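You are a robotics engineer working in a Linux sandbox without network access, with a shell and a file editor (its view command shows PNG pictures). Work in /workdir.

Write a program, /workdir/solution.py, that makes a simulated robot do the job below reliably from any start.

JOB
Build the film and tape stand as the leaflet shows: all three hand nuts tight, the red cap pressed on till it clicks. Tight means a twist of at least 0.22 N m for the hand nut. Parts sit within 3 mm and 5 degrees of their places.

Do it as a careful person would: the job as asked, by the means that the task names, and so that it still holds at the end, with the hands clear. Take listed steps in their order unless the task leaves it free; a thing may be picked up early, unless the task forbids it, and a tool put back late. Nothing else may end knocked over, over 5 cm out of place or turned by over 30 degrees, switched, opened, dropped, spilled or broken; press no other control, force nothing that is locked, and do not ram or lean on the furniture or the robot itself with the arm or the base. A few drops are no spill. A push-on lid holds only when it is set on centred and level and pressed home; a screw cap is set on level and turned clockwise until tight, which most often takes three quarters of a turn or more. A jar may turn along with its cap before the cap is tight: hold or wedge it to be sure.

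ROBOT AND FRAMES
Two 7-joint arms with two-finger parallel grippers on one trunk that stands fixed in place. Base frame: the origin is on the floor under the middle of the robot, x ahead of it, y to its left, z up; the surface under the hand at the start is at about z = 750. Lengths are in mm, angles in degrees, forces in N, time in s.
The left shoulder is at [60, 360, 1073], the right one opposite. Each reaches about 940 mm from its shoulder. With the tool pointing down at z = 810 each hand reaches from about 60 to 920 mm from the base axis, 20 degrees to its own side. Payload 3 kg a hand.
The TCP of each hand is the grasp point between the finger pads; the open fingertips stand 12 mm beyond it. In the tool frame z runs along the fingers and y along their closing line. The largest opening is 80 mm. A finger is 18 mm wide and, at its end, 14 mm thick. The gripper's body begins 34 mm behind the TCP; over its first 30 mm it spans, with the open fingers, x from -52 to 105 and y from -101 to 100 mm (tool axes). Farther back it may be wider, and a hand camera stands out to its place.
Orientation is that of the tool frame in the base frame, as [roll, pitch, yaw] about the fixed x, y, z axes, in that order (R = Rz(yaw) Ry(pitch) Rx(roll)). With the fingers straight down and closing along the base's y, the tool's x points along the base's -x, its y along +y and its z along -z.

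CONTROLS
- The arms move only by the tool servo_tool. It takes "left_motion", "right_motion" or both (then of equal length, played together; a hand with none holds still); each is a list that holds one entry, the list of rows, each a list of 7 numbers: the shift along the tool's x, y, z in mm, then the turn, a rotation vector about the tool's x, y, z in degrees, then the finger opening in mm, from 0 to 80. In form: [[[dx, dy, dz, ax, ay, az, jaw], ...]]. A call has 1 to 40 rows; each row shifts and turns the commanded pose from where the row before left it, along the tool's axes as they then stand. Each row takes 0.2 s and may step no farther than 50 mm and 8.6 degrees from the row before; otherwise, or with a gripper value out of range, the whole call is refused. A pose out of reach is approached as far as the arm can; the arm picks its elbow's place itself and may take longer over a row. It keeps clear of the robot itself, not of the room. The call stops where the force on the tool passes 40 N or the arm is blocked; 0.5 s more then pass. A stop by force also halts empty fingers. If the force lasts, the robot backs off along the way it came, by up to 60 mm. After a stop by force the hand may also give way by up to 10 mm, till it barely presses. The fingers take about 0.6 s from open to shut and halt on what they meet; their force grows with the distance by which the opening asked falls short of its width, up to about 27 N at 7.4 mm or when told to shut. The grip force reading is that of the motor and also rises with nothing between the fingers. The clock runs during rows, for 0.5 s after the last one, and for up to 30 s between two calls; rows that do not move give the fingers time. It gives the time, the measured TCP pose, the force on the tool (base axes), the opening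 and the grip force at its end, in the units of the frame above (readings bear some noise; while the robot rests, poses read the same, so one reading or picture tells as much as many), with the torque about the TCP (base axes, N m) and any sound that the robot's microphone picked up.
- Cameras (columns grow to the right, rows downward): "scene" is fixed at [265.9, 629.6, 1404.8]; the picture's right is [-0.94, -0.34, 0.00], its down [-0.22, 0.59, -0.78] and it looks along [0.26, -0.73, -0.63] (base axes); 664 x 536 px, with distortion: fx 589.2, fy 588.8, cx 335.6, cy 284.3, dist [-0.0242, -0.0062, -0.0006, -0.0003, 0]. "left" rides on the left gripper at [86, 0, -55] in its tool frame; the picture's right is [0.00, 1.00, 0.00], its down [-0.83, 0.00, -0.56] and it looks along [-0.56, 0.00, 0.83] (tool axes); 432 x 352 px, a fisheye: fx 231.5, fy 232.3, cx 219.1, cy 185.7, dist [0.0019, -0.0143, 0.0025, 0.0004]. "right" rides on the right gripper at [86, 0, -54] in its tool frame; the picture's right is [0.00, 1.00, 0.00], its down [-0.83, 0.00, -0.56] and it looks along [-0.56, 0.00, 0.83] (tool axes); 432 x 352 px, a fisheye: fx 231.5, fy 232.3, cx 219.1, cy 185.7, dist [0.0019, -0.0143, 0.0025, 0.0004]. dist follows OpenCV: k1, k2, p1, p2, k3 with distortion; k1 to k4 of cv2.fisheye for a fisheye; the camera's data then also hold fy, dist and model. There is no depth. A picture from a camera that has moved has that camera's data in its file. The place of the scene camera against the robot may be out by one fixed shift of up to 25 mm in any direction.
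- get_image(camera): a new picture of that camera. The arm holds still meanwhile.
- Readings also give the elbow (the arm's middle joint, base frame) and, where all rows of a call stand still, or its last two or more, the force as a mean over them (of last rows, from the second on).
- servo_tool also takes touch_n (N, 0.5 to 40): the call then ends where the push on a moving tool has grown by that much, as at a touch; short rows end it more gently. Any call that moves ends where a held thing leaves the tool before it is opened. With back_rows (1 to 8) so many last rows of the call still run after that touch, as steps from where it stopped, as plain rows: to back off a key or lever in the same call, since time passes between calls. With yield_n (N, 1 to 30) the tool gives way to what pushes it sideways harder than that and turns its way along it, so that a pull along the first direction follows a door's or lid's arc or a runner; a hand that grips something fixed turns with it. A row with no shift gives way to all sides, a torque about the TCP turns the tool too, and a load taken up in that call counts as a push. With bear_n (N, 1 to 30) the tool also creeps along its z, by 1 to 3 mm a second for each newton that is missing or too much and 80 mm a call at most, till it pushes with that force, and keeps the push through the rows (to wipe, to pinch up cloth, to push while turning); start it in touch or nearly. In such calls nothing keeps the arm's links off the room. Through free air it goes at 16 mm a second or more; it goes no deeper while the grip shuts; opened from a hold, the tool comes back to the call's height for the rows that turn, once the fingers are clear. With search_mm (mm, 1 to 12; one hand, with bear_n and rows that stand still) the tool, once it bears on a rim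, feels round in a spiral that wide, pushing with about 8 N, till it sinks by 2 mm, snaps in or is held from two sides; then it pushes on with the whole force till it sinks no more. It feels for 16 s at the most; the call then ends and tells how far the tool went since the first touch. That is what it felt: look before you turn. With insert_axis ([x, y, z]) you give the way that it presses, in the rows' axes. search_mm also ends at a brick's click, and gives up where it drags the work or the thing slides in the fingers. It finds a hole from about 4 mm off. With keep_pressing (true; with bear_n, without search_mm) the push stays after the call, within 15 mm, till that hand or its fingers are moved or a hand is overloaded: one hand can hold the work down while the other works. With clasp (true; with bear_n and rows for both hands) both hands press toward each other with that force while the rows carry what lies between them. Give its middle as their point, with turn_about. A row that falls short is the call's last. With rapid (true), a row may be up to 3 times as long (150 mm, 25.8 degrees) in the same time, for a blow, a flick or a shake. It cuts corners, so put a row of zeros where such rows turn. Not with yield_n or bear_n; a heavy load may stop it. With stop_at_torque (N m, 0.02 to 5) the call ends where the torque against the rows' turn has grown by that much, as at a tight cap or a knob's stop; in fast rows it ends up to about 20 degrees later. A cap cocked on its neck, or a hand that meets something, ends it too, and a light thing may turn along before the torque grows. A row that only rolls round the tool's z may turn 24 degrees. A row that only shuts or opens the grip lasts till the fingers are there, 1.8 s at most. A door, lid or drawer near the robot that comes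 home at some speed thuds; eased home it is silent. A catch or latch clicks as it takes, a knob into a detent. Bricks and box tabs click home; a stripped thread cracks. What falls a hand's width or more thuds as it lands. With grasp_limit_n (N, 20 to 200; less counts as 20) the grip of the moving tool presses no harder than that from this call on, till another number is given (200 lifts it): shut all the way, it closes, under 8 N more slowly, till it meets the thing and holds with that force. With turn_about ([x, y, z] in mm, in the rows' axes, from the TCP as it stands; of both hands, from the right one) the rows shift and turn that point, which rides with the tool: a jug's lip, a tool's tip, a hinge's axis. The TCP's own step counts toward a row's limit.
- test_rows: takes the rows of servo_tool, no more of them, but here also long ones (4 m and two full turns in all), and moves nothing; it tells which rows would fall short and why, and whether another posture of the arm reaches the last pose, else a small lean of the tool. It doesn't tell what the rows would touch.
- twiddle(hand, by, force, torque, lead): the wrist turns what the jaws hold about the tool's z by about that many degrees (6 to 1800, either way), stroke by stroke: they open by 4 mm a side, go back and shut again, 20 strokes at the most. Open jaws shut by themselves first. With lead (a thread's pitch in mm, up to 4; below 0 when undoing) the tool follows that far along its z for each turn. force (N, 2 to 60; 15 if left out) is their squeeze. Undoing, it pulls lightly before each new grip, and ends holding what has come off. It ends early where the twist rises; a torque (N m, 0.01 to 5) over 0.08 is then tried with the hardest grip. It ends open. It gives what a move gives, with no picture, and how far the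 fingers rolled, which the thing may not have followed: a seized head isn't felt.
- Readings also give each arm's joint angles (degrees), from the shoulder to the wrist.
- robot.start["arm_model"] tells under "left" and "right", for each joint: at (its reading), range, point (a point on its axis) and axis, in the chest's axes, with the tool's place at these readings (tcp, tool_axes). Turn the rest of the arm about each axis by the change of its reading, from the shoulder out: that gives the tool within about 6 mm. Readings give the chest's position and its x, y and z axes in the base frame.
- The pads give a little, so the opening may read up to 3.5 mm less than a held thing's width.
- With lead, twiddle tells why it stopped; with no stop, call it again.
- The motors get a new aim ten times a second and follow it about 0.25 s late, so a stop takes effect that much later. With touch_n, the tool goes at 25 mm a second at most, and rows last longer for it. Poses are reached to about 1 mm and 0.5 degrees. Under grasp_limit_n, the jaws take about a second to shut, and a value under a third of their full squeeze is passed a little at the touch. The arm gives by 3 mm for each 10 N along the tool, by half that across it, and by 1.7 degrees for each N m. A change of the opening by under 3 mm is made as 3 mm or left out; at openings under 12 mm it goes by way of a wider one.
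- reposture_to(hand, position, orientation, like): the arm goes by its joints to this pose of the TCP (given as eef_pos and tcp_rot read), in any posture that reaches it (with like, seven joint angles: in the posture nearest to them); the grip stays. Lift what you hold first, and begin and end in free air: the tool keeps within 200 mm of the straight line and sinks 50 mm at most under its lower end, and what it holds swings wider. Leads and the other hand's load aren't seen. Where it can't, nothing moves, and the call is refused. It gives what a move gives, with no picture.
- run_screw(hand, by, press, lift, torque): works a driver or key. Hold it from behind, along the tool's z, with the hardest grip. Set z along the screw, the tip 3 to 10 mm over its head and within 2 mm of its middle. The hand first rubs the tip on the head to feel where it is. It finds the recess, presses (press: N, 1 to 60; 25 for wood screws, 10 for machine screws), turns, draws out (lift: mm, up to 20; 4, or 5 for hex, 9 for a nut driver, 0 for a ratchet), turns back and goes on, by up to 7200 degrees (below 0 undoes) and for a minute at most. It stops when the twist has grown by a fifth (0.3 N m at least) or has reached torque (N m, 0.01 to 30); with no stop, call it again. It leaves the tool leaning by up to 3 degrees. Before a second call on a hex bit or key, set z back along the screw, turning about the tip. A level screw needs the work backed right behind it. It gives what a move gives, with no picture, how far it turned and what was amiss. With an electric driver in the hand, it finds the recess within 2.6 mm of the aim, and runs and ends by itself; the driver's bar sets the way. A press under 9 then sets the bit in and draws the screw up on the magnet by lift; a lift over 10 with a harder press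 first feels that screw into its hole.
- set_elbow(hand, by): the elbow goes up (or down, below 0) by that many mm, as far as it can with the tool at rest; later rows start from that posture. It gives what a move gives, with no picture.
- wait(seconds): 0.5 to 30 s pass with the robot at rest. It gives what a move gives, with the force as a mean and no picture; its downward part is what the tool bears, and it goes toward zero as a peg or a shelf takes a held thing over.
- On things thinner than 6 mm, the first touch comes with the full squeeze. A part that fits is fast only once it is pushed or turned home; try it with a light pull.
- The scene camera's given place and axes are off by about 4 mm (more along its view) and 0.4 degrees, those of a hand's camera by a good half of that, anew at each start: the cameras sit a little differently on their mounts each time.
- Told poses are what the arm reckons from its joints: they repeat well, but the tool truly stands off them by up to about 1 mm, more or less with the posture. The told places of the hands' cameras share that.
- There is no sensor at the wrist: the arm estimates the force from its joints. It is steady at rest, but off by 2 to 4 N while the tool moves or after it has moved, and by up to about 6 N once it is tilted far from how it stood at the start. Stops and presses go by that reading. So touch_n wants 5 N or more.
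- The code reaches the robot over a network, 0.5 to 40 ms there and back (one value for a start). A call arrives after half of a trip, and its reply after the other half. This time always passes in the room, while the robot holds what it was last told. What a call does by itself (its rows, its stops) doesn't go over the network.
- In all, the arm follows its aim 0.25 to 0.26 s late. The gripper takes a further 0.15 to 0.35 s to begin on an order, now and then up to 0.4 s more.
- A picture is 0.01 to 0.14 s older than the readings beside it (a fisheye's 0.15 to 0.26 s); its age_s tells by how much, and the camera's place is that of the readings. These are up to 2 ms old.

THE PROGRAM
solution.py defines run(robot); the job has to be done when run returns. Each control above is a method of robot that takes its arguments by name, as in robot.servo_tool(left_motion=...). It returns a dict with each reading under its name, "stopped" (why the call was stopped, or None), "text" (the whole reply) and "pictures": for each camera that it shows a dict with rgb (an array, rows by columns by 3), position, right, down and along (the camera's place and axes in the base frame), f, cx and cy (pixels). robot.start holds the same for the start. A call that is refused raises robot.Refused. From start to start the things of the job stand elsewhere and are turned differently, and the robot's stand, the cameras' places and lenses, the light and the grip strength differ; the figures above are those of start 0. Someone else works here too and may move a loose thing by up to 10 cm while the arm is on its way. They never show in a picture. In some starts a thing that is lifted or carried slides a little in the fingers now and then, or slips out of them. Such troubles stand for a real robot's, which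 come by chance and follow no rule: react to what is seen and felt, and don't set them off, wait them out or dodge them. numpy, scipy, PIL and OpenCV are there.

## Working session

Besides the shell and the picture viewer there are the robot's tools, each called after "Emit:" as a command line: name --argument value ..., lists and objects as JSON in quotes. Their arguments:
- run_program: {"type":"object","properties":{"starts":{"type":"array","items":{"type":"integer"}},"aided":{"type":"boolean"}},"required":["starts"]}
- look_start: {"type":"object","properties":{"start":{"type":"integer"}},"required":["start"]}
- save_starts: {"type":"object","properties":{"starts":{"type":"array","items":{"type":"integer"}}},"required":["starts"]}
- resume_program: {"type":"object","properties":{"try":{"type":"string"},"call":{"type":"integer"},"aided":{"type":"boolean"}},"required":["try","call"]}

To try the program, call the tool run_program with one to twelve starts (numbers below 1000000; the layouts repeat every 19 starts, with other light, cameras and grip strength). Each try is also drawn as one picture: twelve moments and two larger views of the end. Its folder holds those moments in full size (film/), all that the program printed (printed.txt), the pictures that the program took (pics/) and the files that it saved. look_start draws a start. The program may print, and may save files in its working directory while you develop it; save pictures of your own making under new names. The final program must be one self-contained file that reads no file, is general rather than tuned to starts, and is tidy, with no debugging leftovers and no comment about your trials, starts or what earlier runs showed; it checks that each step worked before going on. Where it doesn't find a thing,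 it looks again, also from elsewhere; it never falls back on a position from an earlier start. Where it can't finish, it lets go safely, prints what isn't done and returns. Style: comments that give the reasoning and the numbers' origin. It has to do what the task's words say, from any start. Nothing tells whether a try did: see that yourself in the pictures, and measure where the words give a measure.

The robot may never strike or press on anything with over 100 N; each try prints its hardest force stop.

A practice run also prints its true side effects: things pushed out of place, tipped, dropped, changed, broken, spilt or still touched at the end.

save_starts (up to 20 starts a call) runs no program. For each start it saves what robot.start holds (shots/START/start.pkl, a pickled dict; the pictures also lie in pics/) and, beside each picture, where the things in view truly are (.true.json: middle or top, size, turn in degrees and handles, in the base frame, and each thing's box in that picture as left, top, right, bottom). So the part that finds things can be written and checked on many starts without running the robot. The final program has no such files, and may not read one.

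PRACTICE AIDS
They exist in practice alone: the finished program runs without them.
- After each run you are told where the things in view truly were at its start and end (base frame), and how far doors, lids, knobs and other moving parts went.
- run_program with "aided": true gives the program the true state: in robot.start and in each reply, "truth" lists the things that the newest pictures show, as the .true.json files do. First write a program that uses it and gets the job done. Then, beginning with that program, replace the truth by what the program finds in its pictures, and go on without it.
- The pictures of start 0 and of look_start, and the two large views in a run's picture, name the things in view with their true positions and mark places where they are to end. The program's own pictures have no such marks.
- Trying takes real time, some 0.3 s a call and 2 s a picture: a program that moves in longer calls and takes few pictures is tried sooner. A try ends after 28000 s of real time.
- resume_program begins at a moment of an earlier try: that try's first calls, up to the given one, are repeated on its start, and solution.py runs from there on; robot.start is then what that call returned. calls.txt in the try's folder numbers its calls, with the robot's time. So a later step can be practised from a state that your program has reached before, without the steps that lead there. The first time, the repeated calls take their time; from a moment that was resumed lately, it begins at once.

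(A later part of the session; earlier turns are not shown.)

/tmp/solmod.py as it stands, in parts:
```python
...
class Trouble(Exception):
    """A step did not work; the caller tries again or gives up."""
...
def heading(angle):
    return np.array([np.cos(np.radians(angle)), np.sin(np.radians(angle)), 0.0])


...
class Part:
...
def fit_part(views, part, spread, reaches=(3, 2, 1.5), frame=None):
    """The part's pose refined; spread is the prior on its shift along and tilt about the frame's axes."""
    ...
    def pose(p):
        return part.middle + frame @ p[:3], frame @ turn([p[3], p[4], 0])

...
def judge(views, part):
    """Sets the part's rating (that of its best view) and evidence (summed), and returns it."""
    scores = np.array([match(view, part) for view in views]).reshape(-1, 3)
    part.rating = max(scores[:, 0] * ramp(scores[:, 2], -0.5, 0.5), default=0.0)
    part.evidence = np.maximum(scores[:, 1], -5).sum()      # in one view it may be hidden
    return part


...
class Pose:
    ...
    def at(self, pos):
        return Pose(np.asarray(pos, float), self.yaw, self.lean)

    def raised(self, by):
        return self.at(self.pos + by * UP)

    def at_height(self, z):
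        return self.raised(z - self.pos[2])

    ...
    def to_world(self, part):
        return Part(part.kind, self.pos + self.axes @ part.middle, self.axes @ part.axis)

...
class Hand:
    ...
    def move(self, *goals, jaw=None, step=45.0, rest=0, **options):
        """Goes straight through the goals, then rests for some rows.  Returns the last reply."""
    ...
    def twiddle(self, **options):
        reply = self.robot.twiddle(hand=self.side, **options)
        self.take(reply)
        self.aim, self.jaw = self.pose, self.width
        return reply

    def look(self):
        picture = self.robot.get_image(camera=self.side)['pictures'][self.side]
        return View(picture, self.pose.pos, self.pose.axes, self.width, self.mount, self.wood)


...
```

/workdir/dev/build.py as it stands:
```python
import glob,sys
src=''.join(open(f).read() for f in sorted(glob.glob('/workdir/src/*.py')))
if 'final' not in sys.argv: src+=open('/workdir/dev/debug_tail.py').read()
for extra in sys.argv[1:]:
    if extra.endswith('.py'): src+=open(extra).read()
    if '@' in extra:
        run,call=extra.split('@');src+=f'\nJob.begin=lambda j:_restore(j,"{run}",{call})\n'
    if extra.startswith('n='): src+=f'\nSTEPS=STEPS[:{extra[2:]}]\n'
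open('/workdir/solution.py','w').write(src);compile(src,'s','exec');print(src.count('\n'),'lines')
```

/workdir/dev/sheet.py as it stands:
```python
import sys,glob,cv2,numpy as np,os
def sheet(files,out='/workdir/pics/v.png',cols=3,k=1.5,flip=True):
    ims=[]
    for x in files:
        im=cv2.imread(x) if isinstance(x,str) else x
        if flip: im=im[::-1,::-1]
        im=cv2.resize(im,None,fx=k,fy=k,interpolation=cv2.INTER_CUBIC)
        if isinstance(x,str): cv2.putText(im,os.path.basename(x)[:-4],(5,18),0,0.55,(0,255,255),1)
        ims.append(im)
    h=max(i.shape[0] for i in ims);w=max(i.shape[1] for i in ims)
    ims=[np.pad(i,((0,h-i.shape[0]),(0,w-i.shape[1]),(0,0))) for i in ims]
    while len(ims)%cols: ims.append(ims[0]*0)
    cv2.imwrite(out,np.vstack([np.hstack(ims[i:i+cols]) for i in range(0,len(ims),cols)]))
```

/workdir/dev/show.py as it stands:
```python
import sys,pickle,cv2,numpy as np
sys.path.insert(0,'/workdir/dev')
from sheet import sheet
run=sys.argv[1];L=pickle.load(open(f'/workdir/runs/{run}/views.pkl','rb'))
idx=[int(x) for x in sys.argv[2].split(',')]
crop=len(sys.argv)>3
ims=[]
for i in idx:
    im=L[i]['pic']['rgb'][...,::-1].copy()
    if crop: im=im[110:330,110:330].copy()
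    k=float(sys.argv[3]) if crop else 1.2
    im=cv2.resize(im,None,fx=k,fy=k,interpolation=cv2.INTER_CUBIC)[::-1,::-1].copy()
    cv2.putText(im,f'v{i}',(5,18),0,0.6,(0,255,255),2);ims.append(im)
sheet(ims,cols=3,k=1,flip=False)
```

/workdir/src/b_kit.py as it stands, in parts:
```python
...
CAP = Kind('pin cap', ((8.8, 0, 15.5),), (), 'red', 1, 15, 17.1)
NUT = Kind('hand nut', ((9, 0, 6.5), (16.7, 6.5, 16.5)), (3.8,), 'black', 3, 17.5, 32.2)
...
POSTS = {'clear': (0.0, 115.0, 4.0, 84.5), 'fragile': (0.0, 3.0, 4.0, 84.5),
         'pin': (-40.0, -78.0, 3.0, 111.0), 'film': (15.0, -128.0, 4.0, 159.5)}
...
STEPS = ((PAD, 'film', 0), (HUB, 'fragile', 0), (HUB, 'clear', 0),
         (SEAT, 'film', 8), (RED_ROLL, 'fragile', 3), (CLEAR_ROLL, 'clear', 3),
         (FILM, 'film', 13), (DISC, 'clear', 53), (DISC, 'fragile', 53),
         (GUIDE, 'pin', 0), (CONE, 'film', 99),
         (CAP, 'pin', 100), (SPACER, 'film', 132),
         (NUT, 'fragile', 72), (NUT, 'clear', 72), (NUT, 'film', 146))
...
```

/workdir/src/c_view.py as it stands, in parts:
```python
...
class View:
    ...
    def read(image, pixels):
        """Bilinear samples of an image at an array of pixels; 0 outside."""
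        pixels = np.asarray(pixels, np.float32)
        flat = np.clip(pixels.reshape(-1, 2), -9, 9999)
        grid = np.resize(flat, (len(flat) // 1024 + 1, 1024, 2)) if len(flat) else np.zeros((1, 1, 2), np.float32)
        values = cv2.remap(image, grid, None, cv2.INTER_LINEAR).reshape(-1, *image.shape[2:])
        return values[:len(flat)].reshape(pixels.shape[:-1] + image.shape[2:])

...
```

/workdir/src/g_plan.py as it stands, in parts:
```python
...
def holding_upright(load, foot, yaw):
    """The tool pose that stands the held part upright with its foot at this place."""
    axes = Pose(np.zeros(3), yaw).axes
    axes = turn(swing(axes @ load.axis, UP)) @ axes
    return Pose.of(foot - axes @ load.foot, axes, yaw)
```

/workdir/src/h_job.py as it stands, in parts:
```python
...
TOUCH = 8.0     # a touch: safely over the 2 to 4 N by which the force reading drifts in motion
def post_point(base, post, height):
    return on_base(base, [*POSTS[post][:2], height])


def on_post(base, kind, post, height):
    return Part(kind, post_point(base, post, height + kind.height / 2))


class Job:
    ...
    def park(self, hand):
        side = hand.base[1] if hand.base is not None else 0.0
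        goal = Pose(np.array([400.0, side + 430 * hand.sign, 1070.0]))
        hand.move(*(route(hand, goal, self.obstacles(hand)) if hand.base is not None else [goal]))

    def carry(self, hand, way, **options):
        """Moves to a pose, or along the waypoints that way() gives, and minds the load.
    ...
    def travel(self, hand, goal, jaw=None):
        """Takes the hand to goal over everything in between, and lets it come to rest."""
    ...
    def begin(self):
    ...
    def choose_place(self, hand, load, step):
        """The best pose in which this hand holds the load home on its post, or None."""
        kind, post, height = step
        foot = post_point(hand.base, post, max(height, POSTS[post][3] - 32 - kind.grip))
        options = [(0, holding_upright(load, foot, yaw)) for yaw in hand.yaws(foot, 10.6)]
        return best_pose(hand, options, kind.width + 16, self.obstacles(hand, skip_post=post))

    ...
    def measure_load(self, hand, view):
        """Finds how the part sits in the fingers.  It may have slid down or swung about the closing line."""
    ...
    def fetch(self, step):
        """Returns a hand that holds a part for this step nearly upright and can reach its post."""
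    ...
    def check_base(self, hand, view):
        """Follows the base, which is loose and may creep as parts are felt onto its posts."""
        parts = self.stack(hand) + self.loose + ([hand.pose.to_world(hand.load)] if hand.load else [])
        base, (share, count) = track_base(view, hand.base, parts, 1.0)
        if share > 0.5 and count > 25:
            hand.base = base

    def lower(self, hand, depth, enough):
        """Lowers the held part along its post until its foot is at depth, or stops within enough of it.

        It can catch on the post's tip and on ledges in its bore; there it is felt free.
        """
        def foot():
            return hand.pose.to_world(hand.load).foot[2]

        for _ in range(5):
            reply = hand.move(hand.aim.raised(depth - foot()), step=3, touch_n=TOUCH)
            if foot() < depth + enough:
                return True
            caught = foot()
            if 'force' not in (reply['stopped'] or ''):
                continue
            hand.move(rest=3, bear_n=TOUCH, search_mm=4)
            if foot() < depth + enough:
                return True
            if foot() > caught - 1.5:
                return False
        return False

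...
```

Emit:
resume_program --try "016_start10" --call 39

```text
start 10: the program ran to its end; ended at 104 s after 29 calls; force stops 0; side effects: none; picture: runs/017_start10/film.png
truly, at the start (base frame, mm): tape hub middle [477.0, 210.0, 782.0], turned -89.0 degrees; clear tape roll middle [706.0, 355.0, 780.0], turned -149.0 degrees; cover disc middle [513.0, -285.0, 765.0], turned -90.0 degrees; tape hub middle [529.0, 355.0, 782.0], turned -19.0 degrees; red tape roll middle [646.0, 205.0, 780.0], turned -89.0 degrees; cover disc middle [514.0, -447.0, 765.0], turned 108.0 degrees; brake pad middle [763.0, -410.0, 758.0], turned -83.0 degrees; film seat middle [633.0, -345.0, 766.0], turned -90.0 degrees; black film roll middle [658.0, -432.0, 806.0], turned -90.0 degrees; film cone middle [623.0, -258.0, 772.0], turned -90.0 degrees; brass spacer middle [669.0, 117.0, 763.0], turned -147.0 degrees; film guide middle [713.0, -340.0, 806.0], turned -90.0 degrees; pin cap middle [647.0, -124.0, 764.0], turned -104.0 degrees; hand nut middle [717.0, 28.0, 764.0], turned 180.0 degrees; hand nut middle [643.0, 45.0, 764.0], turned 26.0 degrees; hand nut middle [708.0, -45.0, 764.0], turned -40.0 degrees
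truly, at the end (base frame, mm): tape hub middle [477.0, 210.0, 782.0], turned -89.0 degrees; clear tape roll middle [706.0, 355.0, 780.0], turned -149.0 degrees; cover disc middle [513.0, -285.0, 765.0], turned -90.0 degrees; tape hub middle [529.0, 355.0, 782.0], turned -19.0 degrees; red tape roll middle [646.0, 205.0, 780.0], turned -89.0 degrees; cover disc middle [514.0, -447.0, 765.0], turned 108.0 degrees; brake pad middle [537.0, -168.0, 770.0], turned -73.0 degrees; film seat middle [633.0, -345.0, 766.0], turned -90.0 degrees; black film roll middle [658.0, -432.0, 806.0], turned -90.0 degrees; film cone middle [623.0, -258.0, 772.0], turned -90.0 degrees; brass spacer middle [669.0, 117.0, 763.0], turned -147.0 degrees; film guide middle [713.0, -340.0, 806.0], turned -90.0 degrees; pin cap middle [647.0, -124.0, 764.0], turned -104.0 degrees; hand nut middle [717.0, 28.0, 764.0], turned 180.0 degrees; hand nut middle [643.0, 45.0, 764.0], turned 26.0 degrees; hand nut middle [708.0, -45.0, 764.0], turned -40.0 degrees
STEP 0 brake pad film t=0 c39 cpu=0 resume@39
  grip v0 right brake pad m=[ 762.3 -411.2  757.7] ax=[9.7 0.4] r=0.00 tcp=[ 763.9 -411.1  766.6] yaw=146 lean=[-0.4  9.7] spare=56
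    r t=71 c43 touch [ 764.6 -411.6  768. ] y146 F[0.1 1.4 2.5] w68.9 g0.1  
    r t=72 c44 jaw [ 764.6 -411.5  767.9] y146 F[0.  1.3 2.6] w36.7 g22.5  
  load v1 foot=[-0.9  0.5 14.4] ax=[-0.  -0.1] r=0.76
  load v2 foot=[-1.5  0.6 14.6] ax=[-0.2 -0. ] r=0.77
  base v2 [520.9 -41.3 766.    0.3]
    r t=82 c52 touch [ 537.8 -169.8  940.1] y151 F[-0.1  0.   1.1] w36.7 g22.2 ose now lies on the row's line, as far along as the tool got 
    r t=88 c54 search [ 536.8 -168.8  940. ] y151 F[1.  0.6 0.8] w36.4 g22.1 d from two sides; the commanded pose is now the measured one 
time_s: 87.7
left_eef_pos: [399.1, 388.5, 1069.2]
left_tcp_rot: [-179.9, -0.2, -179.9]
left_force: [ [-1.3, 0.7, -0.2]
    r t=89 c56 bear [ 537.3 -168.6  939.3] y151 F[-3.5 -1.4 14.6] w35.9 g20.8  
    r t=91 c58 jaw [ 537.2 -168.7  939.3] y151 F[-0.3  0.4  1.1] w44.5 g0.0  
    r t=93 c60 jaw [ 537.2 -168.7  939.3] y151 F[-0.3  0.6  1.1] w47.3 g0.0  
    r t=95 c62 jaw [ 537.2 -168.7  939.3] y151 F[-0.3  0.4  1. ] w55.4 g0.1  
    r t=96 c64 jaw [ 537.2 -168.7  939.3] y151 F[-0.2  0.5  1. ] w55.4 g0.1  
  base v10 [520.8 -40.6 766.    0.3]
RISE -0.5267532933377197
END t 104.1 calls 68 pics 11 cpu 2
```

```bash
cd /workdir && python3 dev/show.py 017_start10 2,3,4,5,6,7,8,9,10 2.0
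```

```text
(no output)
```

View /workdir/pics/v.png

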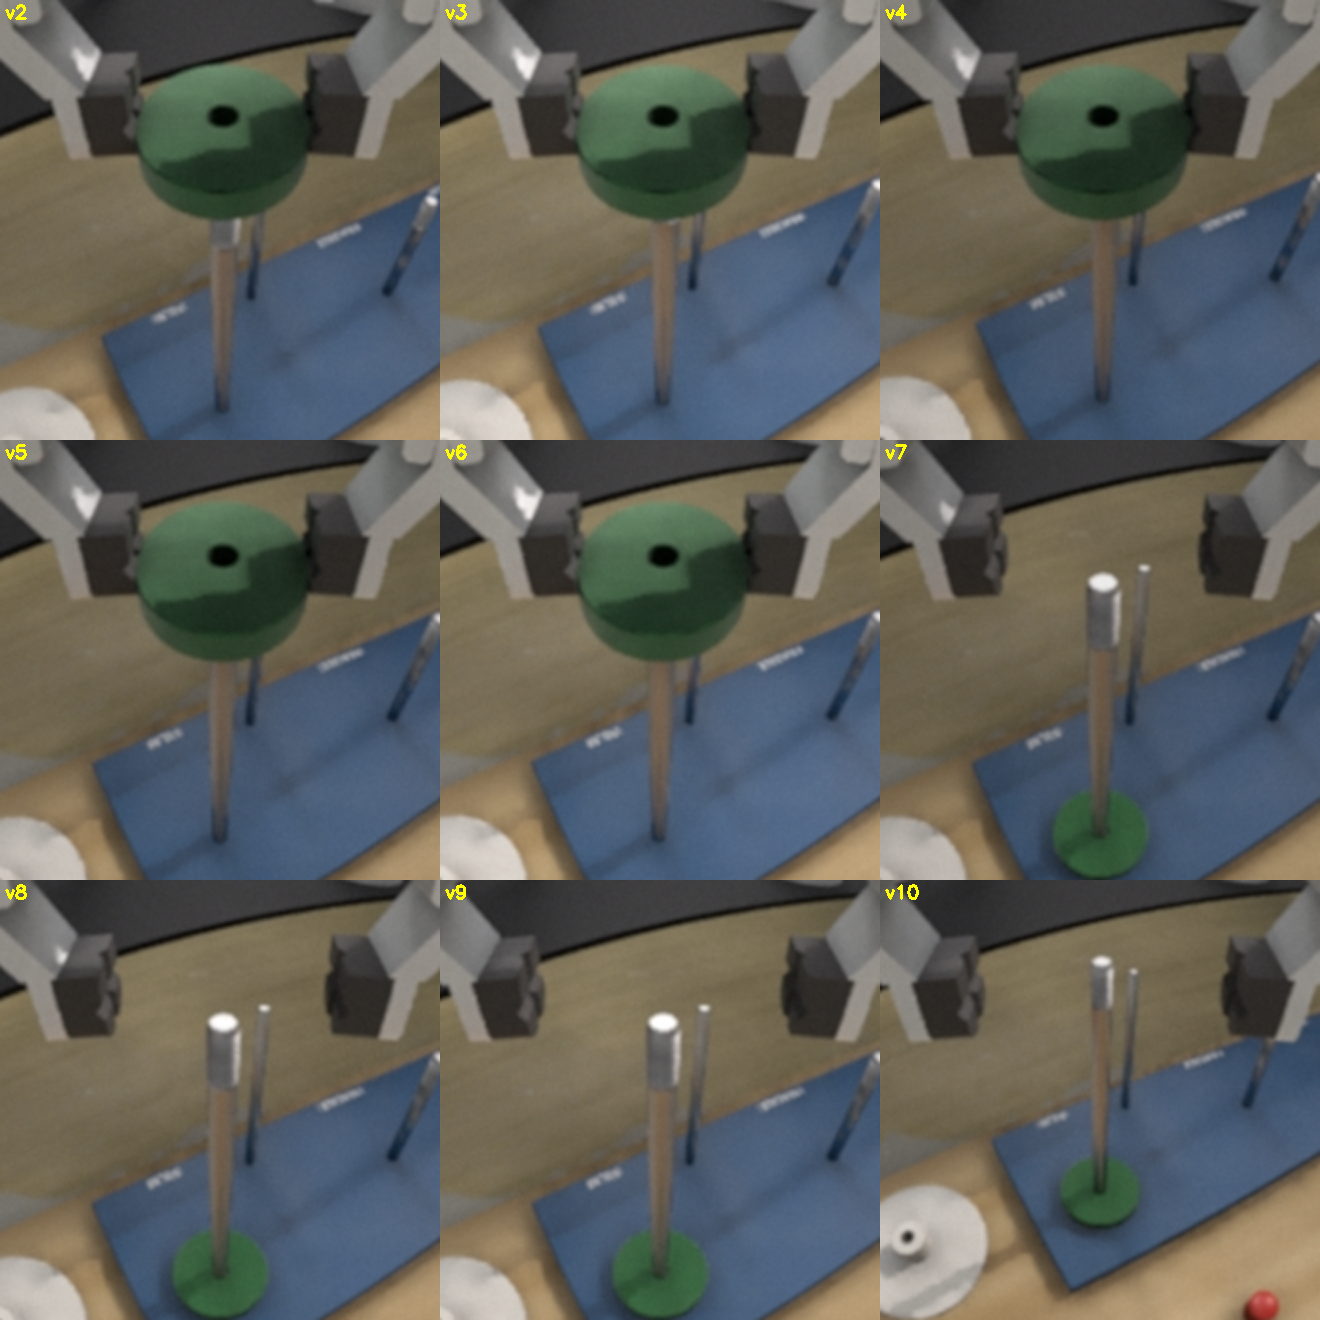

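```bash
cd /workdir && python3 - <<'E'
p='src/h_job.py';s=open(p).read()
a=s.index('    def lower(self');
s=s[:a]+'''    def lower(self, hand, step):
        """Lowers the held part along its post as far as it goes, or as the palm allows.

        It can catch on the post's tip and on ledges in its bore; there it is felt free.
        """
        kind, post, height = step

        def foot():
            return hand.pose.to_world(hand.load).foot[2] - hand.base[2]

        # The palm, 34 behind the TCP, must stay over the post: from there a part slides down by itself.
        palm = POSTS[post][3] - 32 + foot() - (hand.pose.pos[2] - hand.base[2])
        # A nut meets its thread 7 over its place, and the cap its catch 3 over it.
        seat = height + {NUT: 7, CAP: 3}.get(kind, 0)
        depth, enough = max(palm, seat - 3), max(palm, seat) + 3
        for _ in range(5):
            reply = hand.move(hand.aim.raised(depth - foot()), step=3, touch_n=TOUCH)
            if foot() < enough:
                return True
            caught = foot()
            if 'force' not in (reply['stopped'] or ''):
                continue
            reply = hand.move(rest=3, bear_n=TOUCH, search_mm=4)
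            if kind.soft:       # the grip pinches its bore: it centres on the tip, and slides on when let go
                return 'two sides' in (reply['stopped'] or '')
            if foot() < enough:
                return True
            if foot() > caught - 1.5:
                return False
        return False

    def put_on(self, hand, step):
        """Threads the held part on its post."""
        kind, post, _ = step
        top = POSTS[post][3]
        yaw = self.choose_place(hand, hand.load, step).pose.yaw
        self.travel(hand, holding_upright(hand.load, post_point(hand.base, post, top + 16), yaw))
        for _ in range(4):
            view = hand.look()
            self.measure_load(hand, view)
            self.check_base(hand, view)
            self.carry(hand, holding_upright(hand.load, post_point(hand.base, post, top + 5), yaw), step=8, rest=1)
            if self.lower(hand, step):
                return
            hand.move(hand.aim.raised(hand.base[2] + top + 16 - hand.pose.to_world(hand.load).foot[2]), step=10)
            hand.move(holding_upright(hand.load, post_point(hand.base, post, top + 16), yaw), rest=2)
        raise Trouble(f'the {kind.name} does not go on its post')

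    def let_go(self, hand, step):
        """Opens a little (a roll's inner finger is close to the post) and rises clear of part and post."""
        kind, post, _ = step
        top = max(hand.pose.to_world(hand.load).foot[2] + kind.height, hand.base[2] + POSTS[post][3])
        hand.load = None
        hand.move(jaw=max(hand.jaw, kind.width + (7 if kind.wall else 16 if kind.soft else 12)), rest=3)
        hand.move(hand.aim.at_height(top + 40), step=20)

    def press_cap(self, hand):
        """Presses ever harder until the click; such a fit takes 5 to about 25 N."""
        for force in (12, 19, 26, 30):
            if hand.move(rest=6, bear_n=force).get('heard'):
                return True
        return False

    def tighten(self, hand):
        """Runs the nut down its 1.25 mm thread, about six turns, to a twist well over the 0.22 N m asked."""
        for _ in range(3):
            reply = hand.twiddle(by=1800, force=20, lead=1.25, torque=0.3)
            if 'twist' in (reply['stopped'] or ''):
                return True
        return False

    def height_on_post(self, hand, step):
        """Looks at the post from the side; returns how far over its place the part sits, or None."""
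        kind, post, height = step
        self.travel(hand, hand.aim.at(hand.aim.pos + 60 * heading(hand.aim.yaw + 180)))
        view = hand.look()
        self.check_base(hand, view)
        rises = np.arange(0, POSTS[post][3] - height + 3, 2.0)
        best = max((judge([view], on_post(hand.base, kind, post, height + rise)) for rise in rises), key=lambda p: p.evidence)
        best = judge([view], fit_part([view], best, (0.4, 0.4, 4, 0.5, 0.5)))
        return best.foot[2] - hand.base[2] - height if best.rating > 0.6 else None

    def mount(self, step):
        kind = step[0]
        hand = self.fetch(step)
        self.put_on(hand, step)
        if kind is CAP and not self.press_cap(hand):
            print('no click')
        if kind is NUT and not self.tighten(hand):
            print('not tight')
        self.let_go(hand, step)
        self.done.append(step)
        rise = self.height_on_post(hand, step)
        print('RISE', rise)

    def build(self):
        self.begin()
        for step in STEPS[len(self.done):]:
            for attempt in range(3):
                try:
                    self.mount(step)
                    break
                except Trouble as trouble:
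                    print(trouble)
                    if any(hand.load for hand in self.hands):
                        return
            else:
                return
        self.park(self.active)


def run(robot):
    Job(robot).build()
'''
open(p,'w').write(s)
E
python3 dev/build.py 016_start10@39
```

```text
1443 lines
```

Emit:
resume_program --try "016_start10" --call 39

```text
start 10: the program ran to its end; ended at 932 s after 291 calls; force stops 0; side effects: none; picture: runs/018_start10/film.png
truly, at the start (base frame, mm): tape hub middle [477.0, 210.0, 782.0], turned -89.0 degrees; clear tape roll middle [706.0, 355.0, 780.0], turned -149.0 degrees; cover disc middle [513.0, -285.0, 765.0], turned -90.0 degrees; tape hub middle [529.0, 355.0, 782.0], turned -19.0 degrees; red tape roll middle [646.0, 205.0, 780.0], turned -89.0 degrees; cover disc middle [514.0, -447.0, 765.0], turned 108.0 degrees; brake pad middle [763.0, -410.0, 758.0], turned -83.0 degrees; film seat middle [633.0, -345.0, 766.0], turned -90.0 degrees; black film roll middle [658.0, -432.0, 806.0], turned -90.0 degrees; film cone middle [623.0, -258.0, 772.0], turned -90.0 degrees; brass spacer middle [669.0, 117.0, 763.0], turned -147.0 degrees; film guide middle [713.0, -340.0, 806.0], turned -90.0 degrees; pin cap middle [647.0, -124.0, 764.0], turned -104.0 degrees; hand nut middle [717.0, 28.0, 764.0], turned 180.0 degrees; hand nut middle [643.0, 45.0, 764.0], turned 26.0 degrees; hand nut middle [708.0, -45.0, 764.0], turned -40.0 degrees
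truly, at the end (base frame, mm): clear tape roll middle [521.0, 74.0, 793.0], turned -149.0 degrees; cover disc middle [521.0, -39.0, 828.0], turned -47.0 degrees; red tape roll middle [522.0, -39.0, 793.0], turned -62.0 degrees; cover disc middle [522.0, 73.0, 828.0], turned 95.0 degrees; brake pad middle [536.0, -169.0, 770.0], turned -79.0 degrees; film seat middle [536.0, -169.0, 784.0], turned -90.0 degrees; black film roll middle [536.0, -169.0, 829.0], turned -93.0 degrees; film cone middle [536.0, -169.0, 881.0], turned -89.0 degrees; brass spacer middle [536.0, -169.0, 905.0], turned -157.0 degrees; film guide middle [482.0, -119.0, 816.0], turned -39.0 degrees; pin cap middle [482.0, -119.0, 875.0], turned -90.0 degrees; hand nut middle [328.0, -40.0, 758.0], turned 180.0 degrees; hand nut middle [408.0, -166.0, 758.0], turned -46.0 degrees; hand nut middle [522.0, 74.0, 846.0], turned -69.0 degrees; teal t-shirt middle [321.0, -636.0, 787.0], its own corners (two of the hem, then the upper outer ends) [[320.0, -716.0, 752.0], [309.0, -642.0, 751.0], [414.0, -587.0, 751.0], [238.0, -690.0, 751.0]], the middle of its top edge [334.0, -552.0, 755.0], 19% lying open; washcloth middle [530.0, -598.0, 772.0], its own corners [[519.0, -646.0, 753.0], [591.0, -558.0, 753.0], [496.0, -577.0, 789.0], [437.0, -668.0, 753.0]], 28% lying open
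3.9 867.5] y13 F[0.  0.1 0.9] w32.0 g24.2 ose now lies on the row's line, as far along as the tool got 
    r t=671 c282 search [520.7  73.1 861.3] y13 F[1.8 2.4 1.2] w30.9 g24.3 d from two sides; the commanded pose is now the measured one 
    twiddle t=737 c283 [521.1  73.1 857.5] 1000.0 7 [-0.15, 0.27, -0.17] None 
    twiddle t=801 c284 [520.7  73.2 855.3] 900.0 6 [0.13, 0.08, -0.23] None 
    twiddle t=837 c285 [520.6  73.2 854.2] 274.0 4 [0.08, -0.02, -0.13] the twist at the wrist rose to the torque asked for 
    r t=838 c286 jaw [520.6  73.2 854.2] y42 F[ 0.9  0.5 -0.1] w48.4 g0.1  
  base v59 [521.2 -42.5 766.    0.1]
RISE -0.6125863819488586
STEP 15 hand nut film t=841 c289 cpu=23 resume@288
  grip v60 left hand nut m=[715.5  27.8 763.8] ax=[-0.  0.] r=0.00 tcp=[715.5  27.8 773. ] yaw=2 lean=[ 0. -0.] spare=62
    l t=854 c294 touch [716.   28.  772.3] y2 F[ 0.1  1.7 -0.1] w53.8 g0.0  
    l t=856 c295 jaw [716.   27.9 772.4] y2 F[ 0.   1.8 -0.1] w33.3 g24.1  
  load v61 foot=[ 6.5  0.4 12.7] ax=[-7.7  0.2] r=0.95
  load v62 foot=[ 8.   0.7 11.8] ax=[-7.4  0.2] r=1.11
    l t=864 c301 touch [324.5 -40.4 767.2] y1 F[0.1 0.8 0.8] w33.3 g24.5 ose now lies on the row's line, as far along as the tool got 
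    l t=866 c302 jaw [324.5 -40.4 767.2] y1 F[0.1 0.8 1. ] w54.3 g0.0  
  grip v66 left hand nut m=[361.8  98.8 754.8] ax=[ 0. -0.] r=0.00 tcp=[361.8  98.8 764.1] yaw=9 lean=[ 0. -0.] spare=389
    l t=878 c313 touch [361.3  99.1 763.6] y9 F[-0.9  1.1 -0.1] w54.3 g0.0  
    l t=880 c314 jaw [361.3  99.1 763.6] y9 F[-0.8  1.1 -0.1] w32.8 g24.5  
  load v67 foot=[-0.3  0.3 16.7] ax=[ 1.  -0.1] r=1.02
  load v68 foot=[ 4.   0.2 15.5] ax=[-7.6  0. ] r=1.02
  base v68 [520.8 -41.3 765.8   0. ]
    l t=889 c321 touch [ 537.6 -169.7  938.1] y12 F[ 0.4  1.2 -0.4] w32.5 g23.9 ose now lies on the row's line, as far along as the tool got 
    l t=896 c322 search [ 545.4 -171.7  932.3] y12 F[-2.4  1.4 -0.8] w31.7 g23.6 d from two sides; the commanded pose is now the measured one 
    twiddle t=920 c323 [ 535.6 -174.7  938.4] 240.0 2 [0.07, -0.12, 0.0] the grip shut on nothing thud
    twiddle t=922 c324 [ 535.6 -174.8  938.3] 0.0 0 [0.06, -0.1, 0.03] the jaws are shut, and hold nothing 
    twiddle t=924 c325 [ 535.6 -174.8  938.3] 0.0 0 [0.08, -0.11, 0.02] the jaws are shut, and hold nothing 
not tight
    l t=926 c326 jaw [ 535.6 -174.8  938.4] y-48 F[0.  1.  0.4] w43.9 g0.0  
  base v69 [520.8 -41.2 765.8  -0. ]
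RISE None
END t 932.4 calls 330 pics 70 cpu 27
```

```bash
cd /workdir; cut -c1-170 runs/018_start10/printed.txt | sed -e 's/ose now lies on the row.*//' -e 's/d from two sides.*/ TWO/' | head -175
```

```text
STEP 0 brake pad film t=0 c39 cpu=0 resume@39
  grip v0 right brake pad m=[ 762.4 -411.1  757.7] ax=[9.6 0.1] r=0.00 tcp=[ 764.  -411.1  766.6] yaw=146 lean=[-0.1  9.7] spare=56
    r t=71 c43 touch [ 764.7 -411.6  767.5] y146 F[0.2 1.8 2. ] w68.9 g0.1  
    r t=72 c44 jaw [ 764.6 -411.5  767.5] y146 F[0.4 1.9 2.2] w36.9 g19.6  
  load v1 foot=[-1.8  0.1 14.2] ax=[-0.3 -0.1] r=0.78
  load v2 foot=[-1.7  0.4 14.2] ax=[0.3 0. ] r=0.81
  base v2 [520.9 -41.  766.    0.2]
    r t=80 c50 touch [ 539.4 -168.6  939.8] y151 F[-0.6 -0.1 -0.1] w36.9 g19.6 
    r t=85 c51 search [ 537.7 -169.6  939.4] y151 F[0.1 0.3 0.1] w36.4 g22.6  TWO
    r t=87 c52 jaw [ 537.7 -169.6  939.4] y151 F[-0.5 -0.4 -1. ] w54.3 g0.1  
  base v3 [520.7 -40.4 766.    0.3]
RISE 0.14098255210399202
STEP 1 tape hub fragile t=90 c55 cpu=1 resume@54
  grip v4 left tape hub m=[528.5 355.3 781.6] ax=[0. 0.] r=0.00 tcp=[528.5 355.3 809.1] yaw=-4 lean=[ 0. -0.] spare=331
    l t=103 c60 touch [528.7 355.6 809.2] y-4 F[-0.2  0.8  1.1] w43.9 g0.1  
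    l t=105 c61 jaw [528.7 355.6 809.3] y-4 F[-0.2  0.9  1. ] w20.5 g24.3  
  load v5 foot=[-0.2  0.8 54. ] ax=[ 0.  -0.3] r=1.02
  load v6 foot=[-0.1  1.  54. ] ax=[ 0.2 -0.5] r=1.06
  base v6 [522.1 -39.8 766.   -0. ]
    l t=118 c67 touch [522.9 -37.4 819.5] y31 F[-0.1  0.9  3. ] w20.5 g24.7  
    l t=120 c68 jaw [522.9 -37.4 819.4] y31 F[0.4 0.4 1. ] w33.5 g0.0  
  base v7 [522.6 -39.9 765.9  -0. ]
RISE -0.8422711771906961
STEP 2 tape hub clear t=123 c71 cpu=3 resume@70
  grip v8 left tape hub m=[476.5 210.2 781.7] ax=[0. 0.] r=0.00 tcp=[476.5 210.2 809.2] yaw=30 lean=[ 0. -0.] spare=357
    l t=130 c75 touch [476.4 209.9 809.4] y30 F[0.5 0.5 0.4] w43.7 g0.1  
    l t=132 c76 jaw [476.3 209.6 809.5] y30 F[0.6 0.3 1.4] w20.5 g24.0  
  load v9 foot=[-0.2  0.6 53.8] ax=[ 0.1 -0.2] r=1.01
  load v10 foot=[-0.   0.6 53.6] ax=[ 0.1 -0.2] r=1.05
  base v10 [522.1 -40.  765.9  -0. ]
    l t=144 c82 touch [522.8  74.  819.2] y29 F[-0.3  0.2  1. ] w20.5 g24.3  
    l t=146 c83 jaw [522.7  73.9 819.3] y29 F[0.8 0.9 0.3] w33.5 g0.0  
  base v11 [522.9 -40.4 765.8  -0. ]
RISE -0.921142317989279
STEP 3 film seat film t=149 c86 cpu=5 resume@85
  grip v12 right film seat m=[ 632.  -345.5  767. ] ax=[-0.  0.] r=0.00 tcp=[ 632.  -345.5  775.5] yaw=-39 lean=[ 0. -0.] spare=223
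    r t=160 c91 touch [ 632.2 -345.7  774.8] y-39 F[-1.1  1.7  1.5] w58.2 g0.0  
    r t=162 c92 jaw [ 632.1 -345.7  774.8] y-39 F[-0.1  1.4  1.6] w35.9 g24.0  
  load v13 foot=[ 0.  -0.3 18.1] ax=[ 0.  -0.4] r=1.00
  load v14 foot=[-0.1 -0.6 18.2] ax=[ 0.1 -0.5] r=1.00
  base v14 [521.4 -41.1 766.    0. ]
    r t=171 c98 touch [ 536.8 -168.6  925.2] y-40 F[-0.5  0.5  1.7] w35.9 g24.3 
    r t=178 c99 search [ 536.7 -167.7  890.9] y-39 F[-1.2  0.7  3. ] w35.9 g23.5  TWO
    r t=180 c100 jaw [ 536.7 -167.8  890.9] y-39 F[0.5 1.7 0.8] w48.9 g0.1  thud
  base v15 [521.2 -41.3 766.    0. ]
RISE -0.8452317509309069
STEP 4 red tape roll fragile t=183 c103 cpu=6 resume@102
  grip v16 left red tape roll m=[645.9 205.  779.7] ax=[ 0. -0.] r=0.00 tcp=[643.5 249.  806.2] yaw=3 lean=[0. 0.] spare=207
    l t=194 c108 touch [643.5 248.7 805.5] y3 F[-0.3  1.  -1.6] w33.5 g0.1  
    l t=195 c109 jaw [643.5 248.8 805.5] y3 F[-0.6  0.8 -1.5] w12.5 g23.5  
  load v17 foot=[  0.2 -43.2  50.3] ax=[0.  0.1] r=1.02
  load v18 foot=[  0.1 -43.   49.9] ax=[-0.1 -0.1] r=1.04
  base v18 [522.3 -40.1 765.7   0.2]
    l t=208 c115 touch [501.5  -0.3 818.5] y30 F[1.  0.5 2. ] w12.5 g23.9  
    l t=209 c116 jaw [501.2  -0.3 817.3] y31 F[0.2 1.6 1.1] w19.5 g0.2  
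  base v19 [522.6 -40.  765.7  -0. ]
RISE -0.19989492884872107
STEP 5 clear tape roll clear t=212 c119 cpu=8 resume@118
  grip v20 left clear tape roll m=[705.5 355.  779.7] ax=[ 0. -0.] r=0.00 tcp=[684.7 393.8 806.2] yaw=28 lean=[0. 0.] spare=175
    l t=221 c124 touch [684.7 393.8 805.9] y28 F[0.2 1.8 0.2] w34.6 g0.1  
    l t=223 c125 jaw [684.6 393.8 806. ] y28 F[0.4 2.1 0.1] w12.5 g24.1  
  load v21 foot=[  0.6 -43.   50.5] ax=[0.1 0.1] r=0.89
  load v22 foot=[  0.5 -43.3  50.1] ax=[0.3 0.5] r=0.77
  base v22 [522.7 -40.  765.7  -0. ]
    l t=235 c131 touch [502.  113.  819.3] y29 F[0.9 0.8 1.3] w12.5 g23.9  
    l t=237 c132 jaw [502.1 113.  817.8] y29 F[ 0.8  0.7 -0.5] w19.5 g0.0  
  base v23 [522.6 -40.3 765.6  -0. ]
RISE -0.6582853945897114
STEP 6 black film roll film t=240 c135 cpu=9 resume@134
  grip v24 right black film roll m=[ 657.5 -432.8  805.3] ax=[0. 0.] r=0.00 tcp=[ 657.5 -432.8  856.6] yaw=-5 lean=[-0.  0.] spare=202
    r t=250 c140 touch [ 657.1 -432.9  856.4] y-5 F[0.7 0.1 1.4] w77.0 g0.0  
    r t=252 c141 jaw [ 657.1 -432.8  856.5] y-5 F[0.7 0.  1.4] w55.4 g23.8  
  load v25 foot=[ 0.  -1.1 99.9] ax=[-0.2  0.3] r=0.97
  load v26 foot=[ 0.2 -1.3 99.8] ax=[-0.1  0.3] r=0.88
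  base v26 [520.9 -41.1 766.    0.1]
    r t=269 c148 touch [ 536.4 -167.4  892.7] y-8 F[0.9 0.8 0. ] w55.4 g23.7  
    r t=270 c149 jaw [ 536.4 -167.4  892.8] y-8 F[0.9 0.9 1.1] w67.6 g0.0  
  base v27 [521.4 -41.2 766.    0.1]
RISE -0.568928641262687
STEP 7 cover disc clear t=273 c152 cpu=10 resume@151
  grip v28 right cover disc m=[ 512.2 -447.5  766.6] ax=[0. 0.] r=0.00 tcp=[ 512.2 -447.5  774.3] yaw=-9 lean=[-0.  0.] spare=332
    r t=281 c156 touch [ 513.2 -447.9  774.4] y-9 F[0.2 1.5 2.1] w43.4 g0.1  
    r t=283 c157 jaw [ 513.2 -447.9  774.5] y-9 F[0.3 1.5 2.3] w20.3 g23.8  
  load v29 foot=[ 0.8 -0.5 17.3] ax=[0.2 0.2] r=1.11
  load v30 foot=[ 0.9 -0.7 17.3] ax=[-0.4  0.1] r=1.07
  base v30 [521.6 -41.2 766.    0.1]
    r t=294 c163 touch [522.8  74.6 837.4] y-18 F[-0.7  0.1  1.1] w20.0 g23.9 
    r t=296 c164 jaw [522.8  74.5 837.4] y-18 F[-0.5  0.2  0.8] w33.0 g0.0  
  base v31 [522.5 -41.5 766.1   0.2]
RISE 0.3640592003139318
STEP 8 cover disc fragile t=299 c167 cpu=11 resume@166
  grip v32 right cover disc m=[ 511.2 -286.3  766.2] ax=[0. 0.] r=0.00 tcp=[ 511.2 -286.3  773.8] yaw=32 lean=[-0.  0.] spare=335
    r t=307 c171 touch [ 510.8 -286.7  773.9] y33 F[0.7 0.3 1.5] w42.9 g0.0  
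    r t=308 c172 jaw [ 510.8 -286.5  772.9] y33 F[0.6 0.8 1.6] w20.8 g23.4  
  load v33 foot=[-0.9 -0.4 15.5] ax=[-0.6 -0.2] r=1.07
  load v34 foot=[-1.7 -0.4 15.3] ax=[-0.4 -0. ] r=1.09
  base v34 [521.9 -41.6 766.1  -0. ]
    r t=317 c178 touch [520.8 -37.5 867.8] y-58 F[0.1 0.1 1.5] w20.8 g23.3 
    r t=322 c179 search [521.7 -36.1 835.3] y-59 F[-0.1  0.6  2.9] w20.8 g24.1  TWO
    r t=323 c180 jaw [521.7 -36.1 835.2] y-59 F[0.  0.9 2.2] w33.8 g0.0  
  base v35 [521.8 -41.3 766.1  -0. ]
RISE 1.6180002187793434
STEP 9 film guide pin t=326 c183 cpu=13 resume@182
  grip v36 right film guide m=[ 712.6 -340.7  806.5] ax=[0. 0.] r=0.00 tcp=[ 712.6 -340.7  852.5] yaw=-60 lean=[-0.  0.] spare=151
    r t=334 c187 touch [ 712.4 -340.1  851.5] y-60 F[1.  0.1 0.1] w43.7 g0.0  
    r t=335 c188 jaw [ 712.5 -340.1  851.4] y-60 F[0.9 0.1 0.1] w20.8 g23.7  
  load v37 foot=[-0.2 -0.7 95.4] ax=[-0.6  0.2] r=1.11
  load v38 foot=[ 1.4 -0.5 95.4] ax=[-0.9  0. ] r=1.18
  base v38 [521.5 -41.3 766.1   0.1]
    r t=351 c194 touch [ 483.2 -118.4  861.3] y-11 F[-0.1 -0.6  0.4] w20.5 g24.1 
    r t=352 c195 jaw [ 483.2 -118.4  861.3] y-11 F[ 0.3 -0.5  0. ] w33.5 g0.0  
  base v39 [522.2 -41.3 766.1   0.1]
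RISE 0.12056218852694656
STEP 10 film cone film t=355 c198 cpu=14 resume@197
  grip v40 right film cone m=[ 622.4 -258.6  772.6] ax=[-0.  0.] r=0.00 tcp=[ 622.4 -258.6  788.1] yaw=-9 lean=[ 0. -0.] spare=226
    r t=362 c202 touch [ 622.8 -258.3  786.5] y-9 F[-0.1  0.3  1.2] w42.4 g0.0  
    r t=363 c203 jaw [ 622.8 -258.5  786.5] y-9 F[0.1 0.2 1.2] w21.3 g24.5  
  load v41 foot=[ 0.1 -0.6 30.3] ax=[0.3 0. ] r=0.97
  load v42 foot=[ 0.2 -0.8 30.4] ax=[0.2 0.1] r=0.93
  base v42 [521.2 -41.2 766.1   0.1]
    r t=374 c209 touch [ 537.3 -168.5  895.5] y-8 F[0.7 0.3 2.4] w21.3 g24.2 
    r t=376 c210 jaw [ 537.4 -168.6  895.7] y-8 F[0.9 0.2 1.9] w32.2 g0.1  
  base v43 [521.6 -41.3 766.1   0.1]
RISE -0.2563235912274422
STEP 11 pin cap pin t=379 c213 cpu=15 resume@212
  grip v44 left pin cap m=[ 646.3 -123.9  763.2] ax=[ 0. -0.] r=0.00 tcp=[ 646.3 -123.9  770.5] yaw=-202 lean=[ 0. -0.] spare=37
    l t=396 c219 touch [ 646.8 -124.   770.6] y-202 F[-0.3  1.1 -0.4] w39.5 g0.0  
    l t=397 c220 jaw [ 646.8 -124.   770.5] y-202 F[-0.3  1.1 -0.4] w17.4 g24.8  
  load v45 foot=[-1.4 -0.1 15.1] ax=[ 1.4 -0.1] r=1.04
  load v46 foot=[-1.6 -0.5 15.3] ax=[ 2.1 -0.2] r=0.98
  base v46 [522.6 -40.4 765.7  -0.1]
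    l t=404 c226 touch [ 483.9 -119.2  891.5] y-190 F[-0.3  0.9 -0.6] w17.4 g24.3 
    l t=408 c227 search [ 482.5 -118.6  882.2] y-190 F[-0.2  2.   0.5] w17.4 g23.9  TWO
    l t=409 c228 bear [ 482.8 -118.7  881.7] y-190 F[-3.3  6.2 11.9] w17.4 g24.0  
    l t=411 c229 bear [ 482.8 -118.5  879.9] y-190 F[-5.7  8.3 18.1] w17.4 g23.6  snap
    l t=413 c230 jaw [ 482.8 -118.5  879.9] y-190 F[-0.6  1.7  0.1] w29.4 g0.0  
  base v47 [522.2 -40.6 765.7  -0.2]
RISE 0.41420247708720126
STEP 12 brass spacer film t=416 c233 cpu=16 resume@232
  grip v48 left brass spacer m=[668.5 116.6 762.5] ax=[0. 0.] r=0.00 tcp=[668.5 116.6 769. ] yaw=-131 lean=[ 0. -0.] spare=140
    l t=424 c237 touch [667.7 117.4 768.7] y-131 F[-1.1  1.4  0.9] w41.3 g0.1  
    l t=426 c238 jaw [667.6 117.4 768.6] y-131 F[-1.2  1.3  0.9] w18.2 g24.2  
  load v49 foot=[-1.1 -0.2 13.4] ax=[1.  0.5] r=1.26
  load v50 foot=[-1.8 -0.1 13.6] ax=[2.2 0.5] r=1.28
  base v50 [522.7 -40.6 765.7  -0. ]
    l t=434 c244 touch [ 537.9 -167.   938.2] y-136 F[-0.3  1.9 -0.1] w18.2 g24.0 
    l t=440 c245 search [ 536.9 -168.4  910.3] y-136 F[0.3 1.2 0.5] w18.2 g23.9  TWO
    l t=441 c246 jaw [ 536.9 -168.4  910.3] y-136 F[-0.3  0.4  0.9] w31.2 g0.1  
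  base v51 [522.2 -40.7 765.7  -0.1]
RISE 0.005598854981030854
STEP 13 hand nut fragile t=444 c249 cpu=18 resume@248
  grip v52 left hand nut m=[643.8  44.6 764. ] ax=[ 0. -0.] r=0.00 tcp=[643.8  44.6 773.2] yaw=-159 lean=[ 0. -0.] spare=133
    l t=453 c253 touch [643.9  44.5 772.9] y-159 F[-1.1  0.1 -0.7] w54.1 g0.2  
    l t=455 c254 jaw [643.9  44.6 772.9] y-159 F[-1.1  0.  -0.7] w33.3 g23.8  
  load v53 foot=[ 0.2 -0.5 16.2] ax=[1. 0.] r=0.96
  load v54 foot=[ 5.7 -0.8 12.9] ax=[-7.1 -0. ] r=1.17
  base v54 [522.5 -40.8 765.8   0. ]
    l t=461 c260 touch [519.9 -41.6 868.4] y-139 F[-0.5  0.6 -0.9] w33.3 g24.2 
    l t=476 c261 search [510.4 -50.4 845.8] y-139 F[ 0.5  2.  -0.3] w31.2 g19.2  TWO
    twiddle t=503 c262 [518.8 -32.4 842.4] 82.0 2 [0.17, -0.04, 0.04] the grip shut on nothing 
    twiddle t=567 c263 [523.  -36.5 849.1] 920.0 6 [0.13, -0.09, 0.04] None 
    twiddle t=634 c264 [522.8 -37.2 858.2] 910.0 6 [-0.03, -0.11, 0.01] None 
not tight
    l t=635 c265 jaw [522.7 -37.2 858.2] y-268 F[ 0.5  1.  -1. ] w43.7 g0.0  
  base v55 [521.2 -41.  765.8  -0. ]
RISE None
STEP 14 hand nut clear t=638 c268 cpu=21 resume@267
  grip v56 right hand nut m=[706.6 -46.3 763.6] ax=[ 0. -0.] r=0.00 tcp=[706.6 -46.3 772.9] yaw=17 lean=[ 0. -0.] spare=78
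    r t=657 c274 touch [706.7 -46.4 772.1] y17 F[0.4 1.7 1.9] w54.1 g0.1  
    r t=658 c275 jaw [706.7 -46.4 772.2] y17 F[0.5 1.9 1.9] w32.5 g23.8  
  load v57 foot=[ 1.  -0.5 16.2] ax=[0.5 0.1] r=0.90
  load v58 foot=[ 5.4 -0.7 13.6] ax=[-7.3  0.5] r=1.13
  base v58 [520.4 -42.2 766.    0.3]
    r t=665 c281 touch [524.3  73.9 867.5] y13 F[0.  0.1 0.9] w32.0 g24.2 
    r t=671 c282 search [520.7  73.1 861.3] y13 F[1.8 2.4 1.2] w30.9 g24.3  TWO
```

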